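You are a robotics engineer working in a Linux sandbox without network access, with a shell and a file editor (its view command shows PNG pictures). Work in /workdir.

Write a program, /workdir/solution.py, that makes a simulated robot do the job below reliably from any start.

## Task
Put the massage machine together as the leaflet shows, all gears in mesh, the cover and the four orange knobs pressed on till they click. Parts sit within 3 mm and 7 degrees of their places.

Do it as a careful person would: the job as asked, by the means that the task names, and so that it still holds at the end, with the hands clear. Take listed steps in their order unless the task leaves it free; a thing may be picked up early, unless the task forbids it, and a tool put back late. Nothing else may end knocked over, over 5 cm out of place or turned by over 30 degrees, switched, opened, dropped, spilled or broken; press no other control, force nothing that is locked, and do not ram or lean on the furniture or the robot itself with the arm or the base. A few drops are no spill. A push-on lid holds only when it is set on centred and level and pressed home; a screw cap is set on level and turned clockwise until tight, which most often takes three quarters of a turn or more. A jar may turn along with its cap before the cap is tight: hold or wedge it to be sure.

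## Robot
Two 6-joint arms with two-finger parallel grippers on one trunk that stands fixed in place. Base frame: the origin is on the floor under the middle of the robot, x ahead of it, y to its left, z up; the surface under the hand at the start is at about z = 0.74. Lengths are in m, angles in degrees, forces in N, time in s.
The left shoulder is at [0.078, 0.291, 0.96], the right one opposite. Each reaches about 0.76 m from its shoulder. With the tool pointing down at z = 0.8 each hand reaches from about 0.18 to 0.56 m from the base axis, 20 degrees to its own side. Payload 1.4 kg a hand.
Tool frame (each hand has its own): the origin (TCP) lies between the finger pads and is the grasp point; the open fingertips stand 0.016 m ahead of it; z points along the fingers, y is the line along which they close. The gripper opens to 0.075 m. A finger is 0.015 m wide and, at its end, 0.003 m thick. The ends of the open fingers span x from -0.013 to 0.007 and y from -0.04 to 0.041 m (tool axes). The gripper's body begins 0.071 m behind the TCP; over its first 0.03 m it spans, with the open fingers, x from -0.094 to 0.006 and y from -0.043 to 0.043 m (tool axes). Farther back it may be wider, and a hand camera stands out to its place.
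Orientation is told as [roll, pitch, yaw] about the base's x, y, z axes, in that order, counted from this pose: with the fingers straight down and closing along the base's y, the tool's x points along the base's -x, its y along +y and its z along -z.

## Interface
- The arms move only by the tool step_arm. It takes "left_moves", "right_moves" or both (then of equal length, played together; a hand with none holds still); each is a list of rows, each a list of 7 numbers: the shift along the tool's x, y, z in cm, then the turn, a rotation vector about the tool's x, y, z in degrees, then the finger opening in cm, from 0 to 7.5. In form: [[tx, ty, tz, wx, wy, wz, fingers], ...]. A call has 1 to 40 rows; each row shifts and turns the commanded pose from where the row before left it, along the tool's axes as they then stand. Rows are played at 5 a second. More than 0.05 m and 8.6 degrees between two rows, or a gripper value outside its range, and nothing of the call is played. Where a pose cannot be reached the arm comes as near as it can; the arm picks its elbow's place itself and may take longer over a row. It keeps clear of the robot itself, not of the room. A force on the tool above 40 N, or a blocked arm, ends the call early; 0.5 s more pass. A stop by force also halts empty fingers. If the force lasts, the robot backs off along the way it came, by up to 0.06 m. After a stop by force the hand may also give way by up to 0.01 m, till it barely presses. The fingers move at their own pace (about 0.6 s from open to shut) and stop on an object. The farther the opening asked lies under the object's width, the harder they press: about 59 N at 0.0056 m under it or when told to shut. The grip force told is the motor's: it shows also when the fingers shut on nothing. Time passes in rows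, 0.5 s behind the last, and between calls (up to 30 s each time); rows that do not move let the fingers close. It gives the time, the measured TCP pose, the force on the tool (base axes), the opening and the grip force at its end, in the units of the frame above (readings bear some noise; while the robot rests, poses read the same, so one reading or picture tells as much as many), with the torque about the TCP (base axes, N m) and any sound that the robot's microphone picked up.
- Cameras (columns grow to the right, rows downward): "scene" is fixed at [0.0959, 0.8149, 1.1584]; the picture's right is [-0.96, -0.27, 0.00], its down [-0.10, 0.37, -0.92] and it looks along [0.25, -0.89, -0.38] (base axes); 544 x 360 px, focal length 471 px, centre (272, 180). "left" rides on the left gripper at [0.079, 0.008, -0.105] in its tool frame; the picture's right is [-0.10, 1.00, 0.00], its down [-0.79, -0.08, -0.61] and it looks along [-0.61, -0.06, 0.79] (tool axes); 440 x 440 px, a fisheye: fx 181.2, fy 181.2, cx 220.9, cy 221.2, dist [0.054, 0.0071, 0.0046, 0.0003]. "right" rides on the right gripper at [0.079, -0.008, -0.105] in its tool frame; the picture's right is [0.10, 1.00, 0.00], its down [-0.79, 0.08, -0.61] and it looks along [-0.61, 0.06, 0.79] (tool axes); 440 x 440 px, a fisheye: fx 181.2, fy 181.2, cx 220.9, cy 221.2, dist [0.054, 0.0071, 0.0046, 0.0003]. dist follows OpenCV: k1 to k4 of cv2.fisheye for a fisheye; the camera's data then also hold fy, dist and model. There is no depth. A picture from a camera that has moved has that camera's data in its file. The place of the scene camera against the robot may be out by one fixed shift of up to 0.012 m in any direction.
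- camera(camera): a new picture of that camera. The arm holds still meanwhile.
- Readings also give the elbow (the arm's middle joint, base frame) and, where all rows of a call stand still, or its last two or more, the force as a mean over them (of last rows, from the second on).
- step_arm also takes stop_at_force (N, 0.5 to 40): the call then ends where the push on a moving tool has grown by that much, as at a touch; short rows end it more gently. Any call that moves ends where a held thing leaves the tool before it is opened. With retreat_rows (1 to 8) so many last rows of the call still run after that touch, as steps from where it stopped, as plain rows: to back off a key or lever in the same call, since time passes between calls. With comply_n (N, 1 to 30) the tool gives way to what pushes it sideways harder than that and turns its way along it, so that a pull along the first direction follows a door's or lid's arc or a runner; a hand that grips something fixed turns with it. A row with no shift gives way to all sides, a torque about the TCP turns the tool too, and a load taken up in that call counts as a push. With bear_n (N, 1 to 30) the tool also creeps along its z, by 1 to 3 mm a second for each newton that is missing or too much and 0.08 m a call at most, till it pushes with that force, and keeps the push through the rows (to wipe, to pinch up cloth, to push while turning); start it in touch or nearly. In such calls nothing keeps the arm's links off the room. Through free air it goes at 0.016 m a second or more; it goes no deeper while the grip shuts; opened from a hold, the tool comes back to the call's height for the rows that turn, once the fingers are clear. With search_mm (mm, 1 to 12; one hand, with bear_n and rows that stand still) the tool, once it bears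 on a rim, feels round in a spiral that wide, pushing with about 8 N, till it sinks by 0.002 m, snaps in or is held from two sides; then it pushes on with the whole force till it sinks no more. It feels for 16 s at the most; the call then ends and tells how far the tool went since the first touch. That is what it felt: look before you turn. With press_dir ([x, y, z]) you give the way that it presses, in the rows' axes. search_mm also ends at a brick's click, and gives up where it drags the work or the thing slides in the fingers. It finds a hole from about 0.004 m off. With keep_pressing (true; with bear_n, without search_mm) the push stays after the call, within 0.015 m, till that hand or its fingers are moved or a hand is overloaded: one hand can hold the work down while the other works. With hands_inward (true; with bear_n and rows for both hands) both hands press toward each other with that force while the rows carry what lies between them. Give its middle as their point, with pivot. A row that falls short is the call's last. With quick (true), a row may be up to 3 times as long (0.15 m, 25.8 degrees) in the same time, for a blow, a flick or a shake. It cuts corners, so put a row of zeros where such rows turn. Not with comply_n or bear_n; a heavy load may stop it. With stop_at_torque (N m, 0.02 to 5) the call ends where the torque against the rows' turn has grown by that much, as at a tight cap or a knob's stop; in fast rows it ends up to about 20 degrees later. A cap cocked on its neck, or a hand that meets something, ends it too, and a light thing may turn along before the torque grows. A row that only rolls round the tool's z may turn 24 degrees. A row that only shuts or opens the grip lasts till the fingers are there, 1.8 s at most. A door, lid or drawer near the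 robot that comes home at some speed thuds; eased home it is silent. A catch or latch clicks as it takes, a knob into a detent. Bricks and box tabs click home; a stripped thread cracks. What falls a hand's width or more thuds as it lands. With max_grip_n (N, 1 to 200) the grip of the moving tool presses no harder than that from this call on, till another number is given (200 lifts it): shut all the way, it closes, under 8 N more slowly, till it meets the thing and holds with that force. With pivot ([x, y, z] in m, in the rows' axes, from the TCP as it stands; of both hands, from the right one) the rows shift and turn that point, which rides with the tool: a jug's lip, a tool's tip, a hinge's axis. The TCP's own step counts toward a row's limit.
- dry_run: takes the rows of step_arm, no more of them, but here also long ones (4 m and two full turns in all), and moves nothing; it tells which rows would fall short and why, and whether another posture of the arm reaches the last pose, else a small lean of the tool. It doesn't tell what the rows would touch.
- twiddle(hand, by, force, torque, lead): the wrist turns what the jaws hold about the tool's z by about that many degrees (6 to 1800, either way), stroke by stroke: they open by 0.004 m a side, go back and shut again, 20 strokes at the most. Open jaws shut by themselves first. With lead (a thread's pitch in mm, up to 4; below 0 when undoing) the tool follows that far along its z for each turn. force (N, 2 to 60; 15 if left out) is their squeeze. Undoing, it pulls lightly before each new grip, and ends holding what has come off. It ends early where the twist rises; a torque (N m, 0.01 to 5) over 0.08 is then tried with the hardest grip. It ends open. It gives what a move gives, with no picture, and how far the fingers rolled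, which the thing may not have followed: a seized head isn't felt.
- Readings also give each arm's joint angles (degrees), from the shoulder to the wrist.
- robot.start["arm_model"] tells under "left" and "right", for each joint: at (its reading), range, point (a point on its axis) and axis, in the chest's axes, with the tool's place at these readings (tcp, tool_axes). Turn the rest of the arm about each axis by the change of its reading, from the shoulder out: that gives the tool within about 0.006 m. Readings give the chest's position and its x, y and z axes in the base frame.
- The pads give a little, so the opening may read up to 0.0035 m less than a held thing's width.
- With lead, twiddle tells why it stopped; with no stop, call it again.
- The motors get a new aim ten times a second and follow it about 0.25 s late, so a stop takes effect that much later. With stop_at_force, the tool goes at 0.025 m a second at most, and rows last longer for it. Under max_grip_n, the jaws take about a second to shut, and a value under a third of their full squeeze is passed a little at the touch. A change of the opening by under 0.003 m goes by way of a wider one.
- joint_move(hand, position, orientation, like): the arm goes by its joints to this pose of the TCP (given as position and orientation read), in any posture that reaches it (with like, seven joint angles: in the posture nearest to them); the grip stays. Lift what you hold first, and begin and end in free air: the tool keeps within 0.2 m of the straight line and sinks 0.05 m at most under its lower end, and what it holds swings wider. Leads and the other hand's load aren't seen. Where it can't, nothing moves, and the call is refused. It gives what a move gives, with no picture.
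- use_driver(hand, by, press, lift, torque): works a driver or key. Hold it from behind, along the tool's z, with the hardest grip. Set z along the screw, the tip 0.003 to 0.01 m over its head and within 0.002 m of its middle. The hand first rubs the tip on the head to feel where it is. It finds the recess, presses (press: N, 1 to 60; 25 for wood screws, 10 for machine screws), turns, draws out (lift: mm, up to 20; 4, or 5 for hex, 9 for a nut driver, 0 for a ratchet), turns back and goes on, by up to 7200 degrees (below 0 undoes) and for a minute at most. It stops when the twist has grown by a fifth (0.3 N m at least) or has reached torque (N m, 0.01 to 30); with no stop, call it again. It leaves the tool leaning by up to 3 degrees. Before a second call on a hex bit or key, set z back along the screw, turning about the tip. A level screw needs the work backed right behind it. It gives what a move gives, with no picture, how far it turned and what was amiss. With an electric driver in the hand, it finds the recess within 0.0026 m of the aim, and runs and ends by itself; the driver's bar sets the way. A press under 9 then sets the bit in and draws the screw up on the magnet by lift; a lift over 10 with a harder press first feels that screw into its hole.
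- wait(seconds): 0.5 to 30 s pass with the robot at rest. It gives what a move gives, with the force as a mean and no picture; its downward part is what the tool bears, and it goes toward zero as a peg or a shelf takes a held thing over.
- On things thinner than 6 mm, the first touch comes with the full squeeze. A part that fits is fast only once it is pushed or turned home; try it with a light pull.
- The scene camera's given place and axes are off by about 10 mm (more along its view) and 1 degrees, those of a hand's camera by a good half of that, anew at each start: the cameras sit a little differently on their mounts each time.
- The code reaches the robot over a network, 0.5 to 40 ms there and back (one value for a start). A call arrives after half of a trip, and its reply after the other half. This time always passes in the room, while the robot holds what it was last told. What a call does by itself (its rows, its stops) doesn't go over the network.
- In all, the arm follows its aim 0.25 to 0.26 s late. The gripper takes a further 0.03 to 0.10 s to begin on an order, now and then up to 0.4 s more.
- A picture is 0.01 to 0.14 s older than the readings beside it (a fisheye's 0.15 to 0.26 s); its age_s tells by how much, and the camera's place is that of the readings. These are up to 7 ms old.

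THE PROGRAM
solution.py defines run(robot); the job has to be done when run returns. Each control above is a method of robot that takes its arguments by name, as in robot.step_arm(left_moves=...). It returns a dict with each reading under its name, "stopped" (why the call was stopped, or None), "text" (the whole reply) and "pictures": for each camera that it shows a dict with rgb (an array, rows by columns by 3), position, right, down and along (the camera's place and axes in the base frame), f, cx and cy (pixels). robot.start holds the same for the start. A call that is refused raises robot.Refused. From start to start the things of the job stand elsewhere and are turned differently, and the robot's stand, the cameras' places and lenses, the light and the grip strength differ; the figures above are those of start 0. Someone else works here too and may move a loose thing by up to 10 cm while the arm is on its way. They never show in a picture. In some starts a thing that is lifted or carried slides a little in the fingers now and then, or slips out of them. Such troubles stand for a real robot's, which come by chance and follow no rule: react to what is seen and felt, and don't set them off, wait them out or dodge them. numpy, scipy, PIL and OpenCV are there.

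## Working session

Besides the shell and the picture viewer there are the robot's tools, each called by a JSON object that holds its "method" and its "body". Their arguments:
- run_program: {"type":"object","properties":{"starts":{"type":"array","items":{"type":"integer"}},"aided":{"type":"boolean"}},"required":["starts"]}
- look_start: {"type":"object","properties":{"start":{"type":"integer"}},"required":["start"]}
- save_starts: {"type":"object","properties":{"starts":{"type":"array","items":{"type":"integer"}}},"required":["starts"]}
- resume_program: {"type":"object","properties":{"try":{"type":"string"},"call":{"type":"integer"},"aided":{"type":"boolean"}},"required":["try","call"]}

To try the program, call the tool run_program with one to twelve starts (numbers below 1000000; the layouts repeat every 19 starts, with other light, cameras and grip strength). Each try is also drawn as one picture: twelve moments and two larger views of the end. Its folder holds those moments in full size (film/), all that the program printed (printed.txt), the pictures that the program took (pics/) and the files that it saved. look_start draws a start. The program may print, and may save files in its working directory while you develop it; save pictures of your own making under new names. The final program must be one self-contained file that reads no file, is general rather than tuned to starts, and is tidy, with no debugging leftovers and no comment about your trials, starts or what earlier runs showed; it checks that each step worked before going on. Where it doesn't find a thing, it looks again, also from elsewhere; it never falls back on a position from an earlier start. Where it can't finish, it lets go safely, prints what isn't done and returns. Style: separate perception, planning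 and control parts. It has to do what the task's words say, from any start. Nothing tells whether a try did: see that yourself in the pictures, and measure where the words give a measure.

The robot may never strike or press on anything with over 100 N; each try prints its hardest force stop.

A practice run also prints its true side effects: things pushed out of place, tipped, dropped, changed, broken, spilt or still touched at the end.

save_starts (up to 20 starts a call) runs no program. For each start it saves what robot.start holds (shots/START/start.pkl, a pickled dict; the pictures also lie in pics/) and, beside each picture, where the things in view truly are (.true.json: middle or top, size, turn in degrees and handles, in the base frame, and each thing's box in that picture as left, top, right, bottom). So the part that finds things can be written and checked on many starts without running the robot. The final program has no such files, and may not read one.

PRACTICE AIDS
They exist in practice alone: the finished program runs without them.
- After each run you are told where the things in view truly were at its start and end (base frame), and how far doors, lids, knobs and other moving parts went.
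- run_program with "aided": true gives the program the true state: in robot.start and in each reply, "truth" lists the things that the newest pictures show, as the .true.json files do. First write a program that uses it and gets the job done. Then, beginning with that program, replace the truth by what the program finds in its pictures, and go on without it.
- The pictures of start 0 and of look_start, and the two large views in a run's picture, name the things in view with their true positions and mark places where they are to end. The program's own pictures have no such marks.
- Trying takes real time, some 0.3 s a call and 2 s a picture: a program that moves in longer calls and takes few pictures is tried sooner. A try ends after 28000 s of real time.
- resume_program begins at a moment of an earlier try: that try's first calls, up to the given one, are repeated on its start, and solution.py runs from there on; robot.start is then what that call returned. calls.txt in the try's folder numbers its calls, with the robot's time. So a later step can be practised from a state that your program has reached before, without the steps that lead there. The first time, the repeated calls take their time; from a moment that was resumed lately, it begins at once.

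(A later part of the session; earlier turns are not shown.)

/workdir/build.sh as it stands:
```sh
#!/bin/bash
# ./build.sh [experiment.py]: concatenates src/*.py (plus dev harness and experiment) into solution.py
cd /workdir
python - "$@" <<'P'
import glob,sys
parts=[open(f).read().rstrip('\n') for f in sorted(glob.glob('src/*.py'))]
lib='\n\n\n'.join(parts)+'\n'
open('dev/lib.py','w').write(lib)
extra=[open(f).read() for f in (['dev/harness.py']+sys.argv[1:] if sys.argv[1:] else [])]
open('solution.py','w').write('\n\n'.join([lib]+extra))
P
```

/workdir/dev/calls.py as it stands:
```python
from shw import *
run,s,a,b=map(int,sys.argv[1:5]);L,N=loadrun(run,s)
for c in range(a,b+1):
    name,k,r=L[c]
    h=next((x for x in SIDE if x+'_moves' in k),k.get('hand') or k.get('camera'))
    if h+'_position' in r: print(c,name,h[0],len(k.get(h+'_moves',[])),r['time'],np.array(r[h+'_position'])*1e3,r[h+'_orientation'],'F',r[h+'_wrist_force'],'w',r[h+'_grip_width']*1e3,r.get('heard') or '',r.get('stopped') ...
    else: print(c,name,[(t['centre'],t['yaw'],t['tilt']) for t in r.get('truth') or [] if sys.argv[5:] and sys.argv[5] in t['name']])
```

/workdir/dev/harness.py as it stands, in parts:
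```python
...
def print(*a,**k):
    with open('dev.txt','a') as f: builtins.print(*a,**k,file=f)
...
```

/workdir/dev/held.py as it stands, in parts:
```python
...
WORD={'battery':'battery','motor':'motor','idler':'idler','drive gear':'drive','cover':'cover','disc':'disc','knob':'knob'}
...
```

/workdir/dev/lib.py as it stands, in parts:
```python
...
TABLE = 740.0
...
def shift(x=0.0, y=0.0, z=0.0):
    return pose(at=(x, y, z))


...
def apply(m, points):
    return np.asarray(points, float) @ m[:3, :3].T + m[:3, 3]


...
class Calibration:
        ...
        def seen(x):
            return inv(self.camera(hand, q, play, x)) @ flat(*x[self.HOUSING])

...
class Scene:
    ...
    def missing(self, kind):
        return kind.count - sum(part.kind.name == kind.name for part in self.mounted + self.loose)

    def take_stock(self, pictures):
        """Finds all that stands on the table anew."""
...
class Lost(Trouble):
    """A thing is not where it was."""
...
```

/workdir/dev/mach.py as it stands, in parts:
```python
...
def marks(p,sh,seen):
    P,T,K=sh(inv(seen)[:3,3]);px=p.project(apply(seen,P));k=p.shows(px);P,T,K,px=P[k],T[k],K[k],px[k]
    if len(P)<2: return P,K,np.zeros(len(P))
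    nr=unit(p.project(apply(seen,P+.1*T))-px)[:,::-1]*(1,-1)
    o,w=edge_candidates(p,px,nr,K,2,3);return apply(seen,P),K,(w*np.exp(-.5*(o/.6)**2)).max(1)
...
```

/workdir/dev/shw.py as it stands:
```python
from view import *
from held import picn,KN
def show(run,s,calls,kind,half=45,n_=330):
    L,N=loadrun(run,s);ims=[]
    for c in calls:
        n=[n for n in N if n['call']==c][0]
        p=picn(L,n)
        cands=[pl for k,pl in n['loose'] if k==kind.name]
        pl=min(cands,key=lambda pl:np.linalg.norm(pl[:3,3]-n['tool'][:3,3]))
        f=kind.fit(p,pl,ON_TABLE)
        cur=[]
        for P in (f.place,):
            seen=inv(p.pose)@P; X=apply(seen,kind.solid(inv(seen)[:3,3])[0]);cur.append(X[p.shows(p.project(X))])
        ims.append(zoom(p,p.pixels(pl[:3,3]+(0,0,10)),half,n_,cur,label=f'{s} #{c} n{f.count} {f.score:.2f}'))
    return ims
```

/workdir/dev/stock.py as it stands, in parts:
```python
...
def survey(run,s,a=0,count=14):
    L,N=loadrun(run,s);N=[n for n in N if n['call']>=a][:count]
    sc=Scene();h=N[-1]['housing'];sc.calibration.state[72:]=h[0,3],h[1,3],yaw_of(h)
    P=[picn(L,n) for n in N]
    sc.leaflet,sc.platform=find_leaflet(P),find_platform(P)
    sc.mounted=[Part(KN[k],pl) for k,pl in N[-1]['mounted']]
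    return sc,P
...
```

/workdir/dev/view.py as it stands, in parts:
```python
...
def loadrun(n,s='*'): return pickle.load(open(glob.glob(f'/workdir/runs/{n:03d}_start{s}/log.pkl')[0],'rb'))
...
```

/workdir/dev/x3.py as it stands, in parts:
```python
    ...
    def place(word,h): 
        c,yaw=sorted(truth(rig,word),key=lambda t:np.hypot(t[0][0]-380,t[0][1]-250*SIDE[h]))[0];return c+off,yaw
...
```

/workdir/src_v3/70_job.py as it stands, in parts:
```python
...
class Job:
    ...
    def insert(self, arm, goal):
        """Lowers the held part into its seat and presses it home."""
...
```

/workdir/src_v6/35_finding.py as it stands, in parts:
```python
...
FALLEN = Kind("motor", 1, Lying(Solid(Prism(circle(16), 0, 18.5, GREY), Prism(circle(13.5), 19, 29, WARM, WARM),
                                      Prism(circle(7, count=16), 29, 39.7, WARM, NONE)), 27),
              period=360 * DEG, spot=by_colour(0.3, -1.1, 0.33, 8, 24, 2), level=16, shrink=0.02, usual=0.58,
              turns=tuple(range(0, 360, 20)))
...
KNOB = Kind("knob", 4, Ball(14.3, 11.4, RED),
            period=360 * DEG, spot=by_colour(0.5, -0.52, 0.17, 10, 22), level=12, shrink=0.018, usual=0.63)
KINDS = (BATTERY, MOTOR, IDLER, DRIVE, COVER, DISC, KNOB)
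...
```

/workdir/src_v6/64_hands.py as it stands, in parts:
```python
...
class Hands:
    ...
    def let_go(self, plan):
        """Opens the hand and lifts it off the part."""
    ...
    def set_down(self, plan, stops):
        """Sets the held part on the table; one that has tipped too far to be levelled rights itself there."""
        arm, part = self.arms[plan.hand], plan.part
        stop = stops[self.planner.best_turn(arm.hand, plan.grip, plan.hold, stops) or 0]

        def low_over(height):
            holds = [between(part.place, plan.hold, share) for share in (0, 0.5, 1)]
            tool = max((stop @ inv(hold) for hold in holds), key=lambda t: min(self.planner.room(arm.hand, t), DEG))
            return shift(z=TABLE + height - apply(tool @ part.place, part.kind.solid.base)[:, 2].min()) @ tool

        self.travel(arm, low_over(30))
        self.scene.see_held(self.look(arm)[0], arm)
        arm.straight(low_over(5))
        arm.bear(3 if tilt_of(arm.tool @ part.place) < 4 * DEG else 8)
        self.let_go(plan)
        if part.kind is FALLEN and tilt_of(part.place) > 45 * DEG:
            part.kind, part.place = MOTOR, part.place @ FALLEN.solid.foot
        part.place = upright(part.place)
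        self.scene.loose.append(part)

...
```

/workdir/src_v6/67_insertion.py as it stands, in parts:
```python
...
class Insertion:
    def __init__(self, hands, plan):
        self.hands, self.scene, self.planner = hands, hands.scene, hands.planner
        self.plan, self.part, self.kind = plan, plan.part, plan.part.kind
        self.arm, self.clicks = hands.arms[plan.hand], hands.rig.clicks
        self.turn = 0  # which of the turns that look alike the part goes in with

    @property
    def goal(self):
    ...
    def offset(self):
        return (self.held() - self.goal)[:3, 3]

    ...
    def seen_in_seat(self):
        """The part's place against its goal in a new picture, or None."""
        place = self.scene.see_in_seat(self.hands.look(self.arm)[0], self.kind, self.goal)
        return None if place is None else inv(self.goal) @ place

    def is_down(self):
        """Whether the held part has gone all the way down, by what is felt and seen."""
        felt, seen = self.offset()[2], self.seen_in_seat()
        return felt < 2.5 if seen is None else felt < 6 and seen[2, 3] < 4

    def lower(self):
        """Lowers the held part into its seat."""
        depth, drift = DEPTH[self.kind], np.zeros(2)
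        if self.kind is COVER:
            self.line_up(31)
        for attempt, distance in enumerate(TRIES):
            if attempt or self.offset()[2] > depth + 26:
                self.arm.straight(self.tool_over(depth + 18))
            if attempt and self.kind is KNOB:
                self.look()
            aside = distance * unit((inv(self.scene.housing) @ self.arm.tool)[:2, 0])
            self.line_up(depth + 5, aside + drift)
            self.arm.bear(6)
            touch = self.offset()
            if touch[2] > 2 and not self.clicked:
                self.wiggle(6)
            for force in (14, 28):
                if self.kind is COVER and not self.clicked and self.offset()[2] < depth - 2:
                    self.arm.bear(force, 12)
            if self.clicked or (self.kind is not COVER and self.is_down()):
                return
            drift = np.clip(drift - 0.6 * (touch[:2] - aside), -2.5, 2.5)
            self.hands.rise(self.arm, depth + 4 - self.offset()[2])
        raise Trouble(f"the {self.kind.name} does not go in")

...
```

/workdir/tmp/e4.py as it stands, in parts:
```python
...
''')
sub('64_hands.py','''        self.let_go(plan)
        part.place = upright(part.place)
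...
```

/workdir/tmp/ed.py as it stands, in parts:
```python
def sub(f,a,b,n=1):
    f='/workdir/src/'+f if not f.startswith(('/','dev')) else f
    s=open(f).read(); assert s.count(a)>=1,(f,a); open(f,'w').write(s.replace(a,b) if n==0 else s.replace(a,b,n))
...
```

```bash
cd /workdir/tmp; cat > e.py <<'E'
from ed import *
sub('64_hands.py','''        def low_over(height):
''','''        def gap(tool):
            return apply(tool @ part.place, part.kind.solid.base)[:, 2].min() - TABLE

        def low_over(height):
''')
sub('64_hands.py','''            return shift(z=TABLE + height - apply(tool @ part.place, part.kind.solid.base)[:, 2].min()) @ tool
''','''            return shift(z=height - gap(tool)) @ tool
''')
sub('64_hands.py','''else 8)
        self.let_go(plan)
''','''else 8)
        if stops is plan.stops and part.kind is not FALLEN and gap(arm.tool) > 5:
            raise Lost(f"something lies where the {part.kind.name} was to be set down")
        self.let_go(plan)
''')
sub('67_insertion.py','''        self.turn = 0  # which of the turns that look alike the part goes in with
''','''        self.turn = 0  # which of the turns that look alike the part goes in with
        self.leeway = 1.3 if self.kind is KNOB else 2.2  # a part that is felt to stand higher may have missed its seat
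''')
sub('67_insertion.py','''        felt, seen = self.offset()[2], self.seen_in_seat()
        return felt < 2.5 if seen is None else felt < 6 and seen[2, 3] < 4
''','''        seen, felt = self.seen_in_seat(), self.offset()[2]
        if seen is None:
            return felt < self.leeway
        return seen[2, 3] < 4 and felt < (self.leeway if self.kind is KNOB else 6)
''')
sub('67_insertion.py','if touch[2] > 2 and','if touch[2] > self.leeway and')
E
cat ed.py; python e.py; cd ..; cat src/35_finding.py
```

```text
def sub(f,a,b,n=1):
    f='/workdir/src/'+f if not f.startswith(('/','dev')) else f
    s=open(f).read(); assert s.count(a)>=1,(f,a); open(f,'w').write(s.replace(a,b) if n==0 else s.replace(a,b,n))
def between(f,a,b,new):
    "replaces from the start of a up to (not including) b"
    f='/workdir/src/'+f if not f.startswith(('/','dev')) else f
    s=open(f).read(); i=s.index(a); j=s.index(b,i+1) if b else len(s); open(f,'w').write(s[:i]+new+s[j:])
# ----------------------------------------------------------------------------
# Perception: finding the loose parts and the leaflet
# ----------------------------------------------------------------------------
MAP_CELL = 2.0


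class TopView:
    """A picture redrawn on a level grid of points, in logarithms of colour."""

    def __init__(self, picture, points):
        pixels, steepness = picture.pixels(points), picture.steepness(points)
        self.shown = (picture.shows(pixels) & (steepness > 0.4)).astype(np.float32)
        self.weight = cv2.blur(self.shown, (11, 11)) ** 2 * steepness ** 4
        self.colour = np.log(np.maximum(picture.sample(pixels), 0) + 8)
        self.grey = self.colour.mean(-1)

    def ring_mean(self, values, inner, outer, waves=0):
        """Mean of the values on a ring round each cell, or the size of a wave that runs round the ring."""
        steps = np.arange(-np.ceil(outer / MAP_CELL), np.ceil(outer / MAP_CELL) + 1) * MAP_CELL
        offsets = steps + 1j * steps[:, None]
        ring = ((np.abs(offsets) >= inner) & (np.abs(offsets) <= outer)) * np.exp(1j * waves * np.angle(offsets))

        def total(image, kernel):
            return cv2.filter2D(image.astype(np.float32), -1, kernel, borderType=cv2.BORDER_CONSTANT)

        covered = np.maximum(total(self.shown, np.abs(ring)), 0.6 * np.abs(ring).sum())
        mean = total(values * self.shown, ring.real) / covered
        return np.hypot(mean, total(values * self.shown, ring.imag) / covered) if waves else mean


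def by_colour(red, blue, width, inner, outer, gain=1):
    def spot(view):
        tint = view.colour[..., ::2] - view.colour[..., 1:2]
        alike = np.exp(-0.5 * ((tint - (red, blue)) ** 2).sum(-1) / width ** 2)
        return gain * (view.ring_mean(alike, 0, inner) - view.ring_mean(alike, outer, outer + 6))
    return spot


def by_darkness(view):
    blurred = cv2.GaussianBlur(view.grey, (0, 0), 1)
    darker = np.clip((cv2.dilate(blurred * view.shown, np.ones((41, 41))) - view.grey - 0.35) / 0.4, 0, 1)
    tint = np.abs(view.colour[..., 0] - view.colour[..., 2])
    return view.ring_mean(darker * (tint < 0.35), 12, 40) - view.ring_mean(darker, 48, 54)


def by_teeth(view):
    fine = np.clip(view.grey - cv2.GaussianBlur(view.grey, (0, 0), 2), -0.12, 0.12)
    return 65 * view.ring_mean(fine, 27, 32, 24)


@dataclasses.dataclass(eq=False)
class Kind:
    """A sort of part, and how it is found. A part that has fallen over is another kind of the same name."""

    name: str
    count: int
    solid: Solid
    period: float  # it looks the same after a turn by this much
    spot: object  # marks it in a top view ...
    level: float  # ... that is drawn at this height over its foot
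    shrink: float  # by this share it looks smaller than its solid
    usual: float  # this share of its edges shows in a fair picture
    turns: tuple = (0,)  # its turn is sought from these degrees first ...
    fine_turns: tuple = (0,)  # ... and from these once its place is known

    def match(self, fit):
        return fit.share(least=40) / self.usual

    def fit(self, picture, place, spread, size_doubt=0.04, passes=NARROW):
        """Fits the shape near a place in the base frame; `size_doubt` tells how well its size gives its distance."""
        ray = np.r_[apply(inv(place), picture.pose[:3, 3]) - (0, 0, self.level), 0, 0, 0]
        prior, doubt = inv(picture.pose) @ place @ nudge(-self.shrink * ray), covariance(spread)
        loose = doubt + np.outer(ray, ray) * size_doubt ** 2
        fit = fit_edges(picture, prior, self.solid, loose, passes)
        fit.place = place @ nudge(doubt @ np.linalg.solve(loose, change(prior, fit.seen)))
        return fit

    def agreement(self, pictures, place):
        """How well the shape at this place matches all the pictures together."""
        fits = [self.fit(picture, place, (3, 3, 1, 0.006, 0.006, 0.08)) for picture in pictures]
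        return sum(fit.found.sum() for fit in fits) / max(sum(fit.count for fit in fits), 40) / self.usual

    def seek(self, picture, place):
        """Fits the shape in any turn, near a place on the table."""
        rough = WIDE if len(self.turns) > 6 else NARROW
        for moves, passes in (([pose(rot_z(a * DEG)) for a in self.turns], rough),
                              ([shift(*at) for at in ((0, 0), *circle(9, count=6))], rough),
                              ([pose(rot_z(a * DEG)) for a in self.fine_turns], NARROW)):
            fits = [self.fit(picture, upright(place) @ move, ON_TABLE, passes=passes) for move in moves]
            fit = max(fits, key=lambda f: f.score)
            place = fit.place
        return fit


BATTERY = Kind("battery", 1, Solid(Prism(oblong(25.6, 10.6, 0, (10, 22)), 0.3, 33.6, COOL)),
               period=180 * DEG, spot=by_colour(-0.44, 0.5, 0.2, 28, 44, 2), level=20, shrink=0.016, usual=0.78,
               turns=tuple(range(-90, 90, 15)))
MOTOR = Kind("motor", 1, Solid(Prism(circle(16, count=48), 0, 18.5),
                               Prism(cog(10, 10, 14.4, 2.1, 0.95), 19, 29, WARM, sides=False),
                               Prism(circle(7, count=24), 29, 39.7, WARM)),
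             period=36 * DEG, spot=by_colour(0.3, -1.1, 0.33, 8, 24), level=27, shrink=0.032, usual=0.65,
             turns=(-12, 0, 12))
FALLEN = Kind("motor", 1, Lying(Solid(Prism(circle(16), 0, 18.5, GREY), Prism(circle(13.5), 19, 29, WARM, WARM),
                                      Prism(circle(7, count=16), 29, 39.7, WARM, NONE)), 27),
              period=360 * DEG, spot=by_colour(0.3, -1.1, 0.33, 8, 24, 2), level=16, shrink=0.02, usual=0.58,
              turns=tuple(range(0, 360, 20)))
IDLER = Kind("idler", 2, Solid(Prism(cog(12, 12.6, 17, 2.1, 1.3), 0, 8, RED, sides=False),
                               Prism(circle(8.1, count=24), 8, 20, RED)),
             period=30 * DEG, spot=by_colour(0.95, -0.13, 0.28, 11, 24), level=10, shrink=0.023, usual=0.63,
             turns=(-10, 0, 10))
DRIVE = Kind("drive gear", 2, Solid(Prism(cog(24, 27.7, 32, 2.1, 1.4), 0, 8, LIGHT, LIGHT, sides=False),
                                    Prism(circle(11.1), 8, 32), Prism(oblong(6.1, 6.1, 0, (5, 5)), 32, 42)),
             period=90 * DEG, spot=by_teeth, level=8, shrink=0.025, usual=0.5, turns=(-5, 0, 5))
COVER = Kind("cover", 1, Solid(Prism(oblong(110, 75, 14.3, (24, 36)), 6.3, 9.6),
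                               Prism(oblong(10.5, 49.6, 1.6, (24, 6)), 9.6, 24.3),
                               marks=[arc((s * 60.15, 0), 12.3, 9.6, 28, STEP) for s in (1, -1)]),
             period=180 * DEG, spot=None, level=9, shrink=0.006, usual=0.69)
DISC = Kind("disc", 2, Solid(Prism(circle(43.1, count=80), 0, 6, DARK), Prism(circle(11.25), 6, 21.7, DARK),
                             *[Prism(circle(4, (s * 29, 0), 12), 6, 15, STEP, LIGHT) for s in (1, -1)]),
            period=180 * DEG, spot=by_darkness, level=6, shrink=0.017, usual=0.65, fine_turns=tuple(range(0, 180, 10)))
KNOB = Kind("knob", 4, Ball(14.3, 11.4, RED),
            period=360 * DEG, spot=by_colour(0.5, -0.52, 0.17, 10, 22), level=12, shrink=0.018, usual=0.63)
KINDS = (BATTERY, MOTOR, IDLER, DRIVE, COVER, DISC, KNOB)
ON_TABLE = (8, 8, 1.5, 0.008, 0.008, 0.3)


def upright(place):
    return flat(place[0, 3], place[1, 3], yaw_of(place))


def find_parts(pictures, kind, low, high, count):
    """Places of parts of this kind on the table between two corners, the surest first."""
    if kind is COVER:
        for picture in pictures[::-1]:
            for guess in box_places(picture, TABLE + kind.level, 4):
                fit = fit_edges(picture, inv(picture.pose) @ flat(*guess), kind.solid, ON_TABLE, WIDEST)
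                if fit.share(least=200) > 0.6:
                    return [upright(picture.pose @ fit.seen)]
        return []
    axes = [np.arange(a - kind.solid.radius - 15, b + kind.solid.radius + 15, MAP_CELL) for a, b in zip(low, high)]
    points = np.stack(np.meshgrid(*axes, TABLE + kind.level), -1)[:, :, 0]
    views = [TopView(picture, points) for picture in pictures]
    signs = np.array([cv2.GaussianBlur(view.weight * np.maximum(kind.spot(view), 0), (0, 0), 1) for view in views])
    marks = signs.sum(0) / (sum(view.weight for view in views) + 0.1)
    inside = ((points[..., :2] > low) & (points[..., :2] < high)).all(-1)
    peaks = np.argwhere((marks == cv2.dilate(marks, np.ones((13, 13)))) & (marks > 0.2) & inside)
    found = []
    for r, c in sorted(peaks, key=lambda cell: -marks[tuple(cell)])[:count + 3]:
        fits = [kind.seek(pictures[i], flat(*points[r, c, :2])) for i in np.argsort(-signs[:, r, c])[:3]]
        fit = max(fits, key=kind.match)
        if kind.match(fit) > max(0.54, 0.46 / np.sqrt(marks[r, c])):
            found.append((sum(map(kind.match, fits + [fit])) * np.sqrt(marks[r, c]), upright(fit.place)))
    return [place for _, place in sorted(found, key=lambda f: -f[0])[:count]]


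def box_places(picture, z, count):
    """Places at which the picture shows a rectangle of the housing's size at this height."""
    cell, found = 4.0, []
    grid = np.stack(np.meshgrid(*[np.arange(-130, 131) * cell] * 2), -1)
    for yaw in np.radians(np.arange(-90, 90, 6)):
        points = np.concatenate([grid @ rot_z(yaw)[:2, :2].T + (420, -60), np.full(grid.shape[:2] + (1,), z)], -1)
        pixels = picture.pixels(points)
        shown = cv2.erode(picture.shows(pixels).astype(np.uint8), np.ones((3, 3)))
        image = np.log(np.maximum(picture.sample(pixels), 0) + 15)
        dx, dy = (np.linalg.norm(cv2.Sobel(image, cv2.CV_32F, *d), axis=-1) for d in ((1, 0), (0, 1)))
        ends = cv2.dilate(cv2.blur(np.clip(dx - 2 * dy, 0, 0.6) * shown, (1, 29)), np.ones((1, 7)))
        sides = cv2.dilate(cv2.blur(np.clip(dy - 2 * dx, 0, 0.6) * shown, (47, 1)), np.ones((7, 1)))
        score = sum(np.sqrt(np.abs(np.roll(ends, s * 27, 1))) + np.sqrt(np.abs(np.roll(sides, s * 18, 0)))
                    for s in (1, -1))
        for r, c in np.argwhere((score == cv2.dilate(score, np.ones((15, 15)))) & (score > 0.8)):
            found.append((score[r, c], *points[r, c, :2], yaw))
    places = []
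    for _, x, y, yaw in sorted(found, reverse=True):
        if len(places) < count and all(np.hypot(x - a, y - b) > 20 or abs(wrap(yaw - c, np.pi)) > 0.15
                                       for a, b, c in places):
            places.append((x, y, yaw))
    return places


def leaflet_points(foot, across, up):
    """Points on the leaflet's sloping face."""
    across, up = np.broadcast_arrays(across, up)
    return apply(foot, np.stack([up * np.cos(60 * DEG), across, up * np.sin(60 * DEG)], -1))


def find_leaflet(pictures):
    """Pose of the middle of the leaflet's foot: there its print looks the same from all sides."""
    across = np.arange(-440, 441, 5.0)

    def agreement(x, yaw):
        points = leaflet_points(flat(x, 0, yaw), across, np.arange(15, 240, 5.0)[:, None])
        prints, shown = [], []
        for picture in pictures:
            pixels = picture.pixels(points)
            grey = np.log(np.maximum(picture.sample(pixels), 0).mean(-1) + 15)
            shown.append(picture.shows(pixels))
            detail = cv2.GaussianBlur(grey, (0, 0), 1) - cv2.GaussianBlur(grey, (0, 0), 4)
            prints.append(np.clip(detail, -0.15, 0.15) * shown[-1])
        shared = (np.sum(prints, 0) ** 2 - np.sum(np.square(prints), 0)) / np.maximum(np.sum(shown, 0), 3) ** 2
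        windows = np.convolve(np.sqrt(np.maximum(shared.mean(0), 0)), np.ones(81), "same")
        return windows.max(), x, yaw, across[windows.argmax()]

    best = max(agreement(x, yaw) for x in np.arange(480, 800, 20) for yaw in (-8 * DEG, 0, 8 * DEG))
    for step in (10, 5):
        best = max(agreement(best[1] + i * step, best[2] + j * step * 0.4 * DEG)
                   for i, j in itertools.product((-1, 0, 1), repeat=2))
    return flat(best[1], 0, best[2]) @ shift(y=best[3] + 10)


def find_platform(pictures):
    """Pose of the front of the robot's platform, from its outline against what lies below."""
    def contrast(x, yaw):
        front, total = flat(x, 0, yaw, 0), 0
        for picture in pictures:
            z = PLATFORM[int(picture.pose[0, 3] < x)]
            points = apply(front, [[(side, y, z) for y in range(-400, 401, 10)] for side in (-1.5, 1.5)])
            pixels = picture.pixels(points)
            grey = np.log(np.maximum(picture.sample(pixels), 0).mean(-1) + 15)
            total += (np.clip(grey[1] - grey[0], -0.3, 0.3) * picture.shows(pixels).all(0)).sum()
        return total, x, yaw

    _, x, yaw = max(contrast(x, yaw) for x in np.arange(140, 186, 1.5) for yaw in np.radians(np.arange(-2, 2.1, 0.5)))
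    return flat(x, 0, yaw, 0)
```

```bash
cd /workdir/dev; cat phase.py; for r in 24 25 28; do python phase.py $r | cut -c1-200; done; cat ../runs/028_start101/printed.txt | head -40
```

```text
from view import *
import sys
SE=[s for st in leaflet_steps() for s in st if s.kind in(MOTOR,IDLER,DRIVE,DISC)]
W={'motor':'motor','idler':'idler','drive gear':'drive','disc':'disc'}
for d in sorted(g for r in sys.argv[1:] for g in glob.glob(f'/workdir/runs/{int(r):03d}_start*')):
    L,N=pickle.load(open(d+'/log.pkl','rb'));H=None;hist=[[] for s in SE]
    for n in N:
        T=L[n['call']][2].get('truth') or []
        h=[t for t in T if 'housing' in t['name']]
        if h: H=flat(h[0]['centre'][0]*1e3,h[0]['centre'][1]*1e3,h[0]['yaw']*DEG)
        if H is None or n['load']: continue
        for s,o in zip(SE,hist):
            for t in T:
                if W[s.kind.name] in t['name']:
                    c=apply(inv(H),np.array(t['centre'])*1e3)
                    if np.linalg.norm(c[:2]-s.drawn[:2,3])<5: o.append(round(wrap(t['yaw']*DEG-yaw_of(H)-yaw_of(s.drawn),s.kind.period)/DEG))
    print(d.split('start')[1].rjust(3),*[f"{s.kind.name[:3]} {o[0]}>{o[-1]}".ljust(11) if o else '-' for s,o in zip(SE,hist)])
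 19 mot 1>1     idl 1>1     idl -1>-1   dri 0>0     dri 1>-1    dis 0>0     dis 0>-1   
 20 mot 1>1     idl 2>2     idl -1>-1   dri 0>0     dri 2>1     dis 0>2     dis 1>0    
 23 mot 0>0     idl -1>-1   idl -1>-1   dri 0>1     dri 0>-1    dis -1>1    dis 0>-2   
 24 mot -2>-2   idl 0>-1    idl -2>-2   dri -1>1    dri 0>2     dis -2>2    dis 0>1    
 26 mot 1>1     idl 0>0     idl 0>0     dri 2>1     dri 0>-1    dis 2>0     dis -1>-1  
 29 mot 0>0     idl 1>0     idl -1>0    dri 0>1     dri 1>-2    dis 0>2     dis -1>-2  
 31 mot -1>-1   idl 1>1     idl 0>0     dri -1>-1   dri 1>2     dis -1>-2   dis 1>1    
 32 mot 0>1     idl -1>2    idl -1>0    dri -2>-1   dri -1>0    dis -1>-1   dis -1>0   
 44 mot 1>1     idl -2>-2   idl 2>3     dri 1>3     dri -1>-3   dis 2>3     dis -2>-3  
 47 mot 0>0     idl 0>0     idl 0>0     dri 1>-1    dri 1>1     dis 1>-1    dis 0>0    
 49 - - - - - - -
 55 mot 0>0     idl 0>0     idl 0>0     dri 1>-1    dri 0>0     dis 1>-1    dis 0>0    
 34 mot 1>1     idl -1>-1   idl 3>3     dri 0>0     dri -3>-2   dis 0>0     dis -2>-2  
 35 mot 0>0     idl 0>0     idl 2>2     dri 0>-1    dri -1>-1   dis 0>2     dis -2>-2  
 37 mot 0>0     idl 0>2     idl -1>-1   dri -1>-3   dri -1>-1   dis -1>-3   dis 0>-1   
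 38 mot -1>-1   idl 1>1     idl -1>1    dri 0>-3    dri -2>-2   dis -1>-3   dis -2>-2  
 40 mot 2>2     idl -2>-2   idl 2>2     dri 2>1     dri -1>-1   dis 1>1     dis -1>-1  
 41 mot 1>2     idl -1>-1   idl 2>2     dri 1>0     dri 0>-1    dis 1>-1    dis 0>0    
 45 mot 2>3     idl -2>-1   idl 0>0     dri 2>2     dri 2>1     dis 3>3     dis 0>0    
 46 - - - - - - -
 52 mot -3>-3   idl 1>1     idl -2>-2   dri -1>-2   dri 0>0     dis -2>-2   dis 2>0    
 63 mot -2>-1   idl -1>-1   idl 0>1     dri 0>0     dri 0>-1    dis 0>0     dis -1>-2  
 66 mot 1>1     idl 0>4     idl 0>3     dri -1>-4   dri 1>0     dis -4>-5   dis -1>-1  
 68 mot 0>0     idl 2>1     idl 0>0     dri 1>2     dri 2>2     dis 2>2     dis 0>1    
100 mot -1>0    idl 0>4     idl 0>-6    dri 0>-5    dri -1>3    - -
101 mot 0>0     idl 0>0     idl 1>2     dri 0>1     dri -1>-2   dis 1>1     dis -2>-2  
102 mot 1>1     idl -1>-1   idl 1>1     dri 0>0     dri 2>2     dis 0>0     dis 2>2    
103 mot 1>0     idl 0>-2    idl 0>-1    dri 1>0     dri 2>2     dis 1>0     dis 1>1    
104 mot 1>1     idl 0>0     idl 0>0     dri 0>-1    dri -1>1    dis 0>-1    dis 0>0    
105 mot 0>0     idl 0>-1    idl 1>1     dri 1>3     dri -1>-1   dis 1>3     dis -2>-1  
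106 mot 1>1     idl -1>-1   idl 2>2     dri 1>2     dri -1>-2   dis 1>3     dis -2>-2  
107 mot -1>-1   idl 1>-2    idl 0>1     dri 0>3     dri 1>1     dis 0>4     dis -1>1   
108 mot 1>2     idl -1>-1   idl -1>-1   dri 0>1     dri 1>2     dis 0>1     dis 1>2    
109 mot 0>0     idl 1>1     idl -1>-1   dri -1>0    dri -1>-3   dis -1>0    dis -2>-2  
110 mot 0>0     idl 0>0     idl -1>-1   dri 0>-2    dri 1>-1    dis 0>-2    dis -1>0   
111 mot -1>-1   idl 1>-1    idl -2>6    dri -1>1    dri 0>-6    dis -1>2    dis 0>-6   
```

```bash
cd /workdir; ./build.sh dev/none.py; grep "^stock" runs/028_start107/dev.txt | cut -c1-330; cat dev/stocktest.py dev/stock.py; cd dev; python calls.py 28 107 1 40 drive | grep camera | cut -c1-200 | head -5
```

```text
stock [('bat', 482, -129), ('mot', 541, 21), ('idl', 539, 107), ('idl', 479, -198), ('dri', 476, 294), ('cov', 334, -290), ('dis', 371, 177), ('dis', 240, 183), ('kno', 514, 173), ('kno', 382, 261), ('kno', 209, -19), ('kno', 211, -177)] housing [354.1 -22.7] -94 missing ['drive gear']
stock [('bat', 482, -130), ('mot', 543, 21), ('idl', 539, 106), ('idl', 479, -198), ('dri', 478, 295), ('cov', 334, -289), ('dis', 370, 177), ('dis', 240, 183), ('kno', 514, 173), ('kno', 382, 261), ('kno', 209, -20), ('kno', 212, -177)] housing [354.3 -23. ] -94 missing ['drive gear']
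stock [('bat', 481, -129), ('mot', 543, 21), ('idl', 539, 107), ('idl', 479, -198), ('dri', 478, 295), ('dri', 631, -268), ('cov', 334, -290), ('dis', 370, 177), ('dis', 239, 183), ('kno', 514, 172), ('kno', 383, 261), ('kno', 210, -20), ('kno', 211, -177)] housing [354.4 -23. ] -94 missing []
from stock import *
import time
for d in sorted(g for r in sys.argv[1:] for g in glob.glob(f'/workdir/runs/{int(r):03d}_start*')):
    run,s=int(d.split('/')[-1][:3]),int(d.split('start')[1]);L,N=loadrun(run,s)
    sc,P=survey(run,s);sc.take_stock(P)
    from held import WORD
    T={}
    for n in N[:14]:
        for t in L[n['call']][2].get('truth') or []: T[(t['name'],round(t['centre'][0],2),round(t['centre'][1],2))]=np.array(t['centre'][:2])*1e3
    bad=[(p.kind.name,p.place[:2,3].round()) for p in sc.loose if T and min([np.linalg.norm(c-p.place[:2,3]) for k,c in T.items() if WORD[p.kind.name] in k[0]]+[99])>25]
    print(s,[k.name for k in KINDS if sc.missing(k)],bad,end=' | ',flush=True)
import sys;sys.path.insert(0,'/workdir/dev')
from shw import *
def survey(run,s,a=0,count=14):
    L,N=loadrun(run,s);N=[n for n in N if n['call']>=a][:count]
    sc=Scene();h=N[-1]['housing'];sc.calibration.state[72:]=h[0,3],h[1,3],yaw_of(h)
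    P=[picn(L,n) for n in N]
    sc.leaflet,sc.platform=find_leaflet(P),find_platform(P)
    sc.mounted=[Part(KN[k],pl) for k,pl in N[-1]['mounted']]
    return sc,P
def explain(sc,P,kind,at):
    P=[sc.table_only(p) for p in P]
    axes=[np.arange(a-80,a+80,2.) for a in at];pts=np.stack(np.meshgrid(*axes,TABLE+kind.level),-1)[:,:,0]
    V=[TopView(p,pts) for p in P];S=[kind.spot(v) for v in V]
    marks=cv2.GaussianBlur(sum(v.weight*np.maximum(s,0) for v,s in zip(V,S))/(sum(v.weight for v in V)+.1),(0,0),1)
    print('mark',marks[33:48,33:48].max(),'w',np.array([v.weight[40,40] for v in V]),'spot',np.array([s[35:46,35:46].max() for s in S]))
    ims=[]
    for i in np.argsort([-v.weight[40,40] for v in V])[:4]:
        f=kind.seek(P[i],flat(*at));print(i,'share %.2f'%f.share(least=40),f.count,f.place[:3,3])
        X=apply(f.seen,kind.solid(inv(f.seen)[:3,3])[0]);X=X[P[i].shows(P[i].project(X))]
        ims.append(zoom(P[i],P[i].pixels(np.r_[at,750]),60,330,[X],label=i,gain=1.1))
    save(grid(ims,4))
if __name__=='__main__':
    run,s,a=map(int,sys.argv[1:4]);explain(*survey(run,s,a),KN[sys.argv[4]],list(map(float,sys.argv[5:7])))
1 camera [([0.488, 0.291, 0.761], -159.0, 0), ([0.644, -0.268, 0.761], -59.0, 0)]
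2 camera [([0.488, 0.291, 0.761], -159.0, 0), ([0.644, -0.268, 0.761], -59.0, 0)]
5 camera [([0.488, 0.291, 0.761], -159.0, 0), ([0.644, -0.268, 0.761], -59.0, 0)]
7 camera [([0.488, 0.291, 0.761], -159.0, 0), ([0.644, -0.268, 0.761], -59.0, 0)]
9 camera [([0.488, 0.291, 0.761], -159.0, 0), ([0.644, -0.268, 0.761], -59.0, 0)]
```

```bash
cd /workdir/dev; export OMP_NUM_THREADS=1 OPENBLAS_NUM_THREADS=1; python stock.py 28 107 0 "drive gear" 631 -268
```

```text
mark 0.24295850463280805 w [0.   0.17 0.   0.   0.   0.   0.05 0.   0.16 0.11 0.1  0.12 0.05 0.  ] spot [0.   0.22 0.   0.   0.   0.42 0.67 0.35 0.41 0.52 0.38 0.65 0.54 0.  ]
1 share 0.26 243 [ 629.7  -269.45  739.88]
8 share 0.33 246 [ 634.52 -265.4   739.95]
11 share 0.29 228 [ 633.3  -267.91  739.89]
9 share 0.36 244 [ 637.52 -266.26  739.9 ]
```

View /workdir/tmp/a.png

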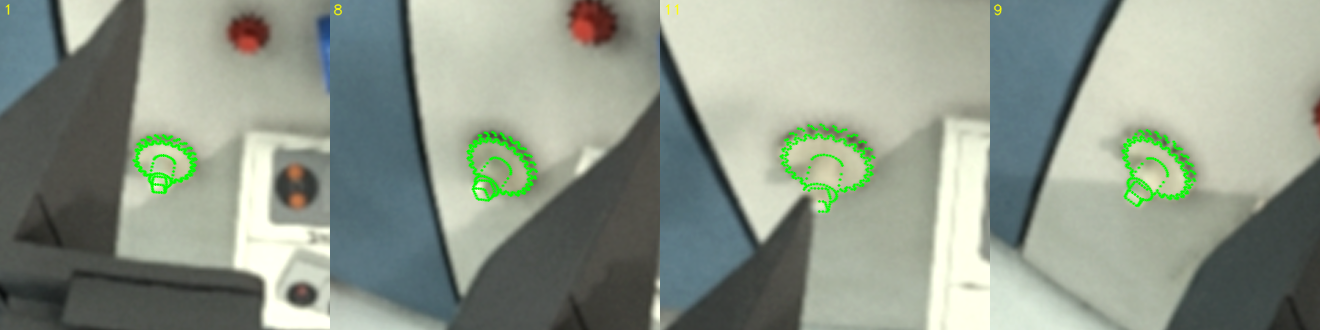

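```bash
cd /workdir/tmp; cat > e.py <<'E'
from ed import *
sub('35_finding.py','''    found = []
    for r, c in sorted(peaks''','''    found, demand = [], min(0.46, 0.89 / len(pictures) ** 0.25)  # a faint mark tells more where many pictures agree
    for r, c in sorted(peaks''')
sub('35_finding.py','max(0.54, 0.46 / np.sqrt(marks[r, c]))','max(0.54, demand / np.sqrt(marks[r, c]))')
E
python e.py; cd ..; ./build.sh dev/none.py; cat > tmp/t2.py <<'E'
import sys;sys.path.insert(0,'/workdir/dev')
from stock import *
from held import WORD
for run,s in ((28,107),(28,100),(25,46),(23,28)):
    L,N=loadrun(run,s)
    # starts of surveys: runs of >=28 looks without a load
    free=[n for n in N]
    idx=[i for i in range(len(N)-27) if all(not n['load'] for n in N[i:i+28]) and N[i]['hand']=='left' and N[i+1]['hand']=='right' and N[i+1]['call']==N[i]['call']+1]
    for i in idx[:2]:
        for count in (28,42):
            if any(n['load'] for n in N[i:i+count]): continue
            sc,P=survey(run,s,N[i]['call'],count);sc.take_stock(P)
            T={}
            for n in N[i:i+count]:
                for t in L[n['call']][2].get('truth') or []: T[(t['name'],round(t['centre'][0],2),round(t['centre'][1],2))]=np.array(t['centre'][:2])*1e3
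            bad=[(p.kind.name,p.place[:2,3].round()) for p in sc.loose if T and min([np.linalg.norm(c-p.place[:2,3]) for k,c in T.items() if WORD[p.kind.name] in k[0]]+[99])>25]
            print(run,s,N[i]['call'],count,'missing',[k.name for k in KINDS if sc.missing(k)],'false',bad,flush=True)
E
cd dev; export OMP_NUM_THREADS=1 OPENBLAS_NUM_THREADS=1; time python ../tmp/t2.py
```

```text
28 107 1 28 missing [] false []
28 107 1 42 missing [] false []
28 107 29 28 missing [] false []
28 100 444 28 missing [] false [('knob', array([174., 360.]))]
28 100 444 42 missing [] false [('knob', array([170., 386.]))]
28 100 472 28 missing [] false [('knob', array([174., 360.]))]
25 46 66 28 missing [] false []
25 46 66 42 missing [] false []
25 46 97 28 missing [] false []
25 46 97 42 missing [] false []
23 28 127 28 missing ['idler'] false []
23 28 127 42 missing ['idler'] false []
23 28 155 28 missing ['idler'] false []
23 28 155 42 missing ['idler'] false []
real	7m31.012s
user	7m18.062s
sys	0m9.189s
```

```bash
cd /workdir; ./build.sh; tail -15 solution.py; awk 'length>120' solution.py | wc -l; rm -rf src_v7; cp -r src src_v7
```

```text
                print(f"Could not withdraw fully, because {trouble}.")

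    def left_to_do(self):
        return [seat.kind.name for seats in self.steps for seat in seats if not seat.done]


def run(robot):
    job = Job(robot)
    try:
        for seats in job.steps:
            job.do_step(seats)
    except Trouble as trouble:
        print(f"Stopped, because {trouble}. Not in place: {', '.join(job.left_to_do())}.")
    finally:
        job.withdraw()
0
```

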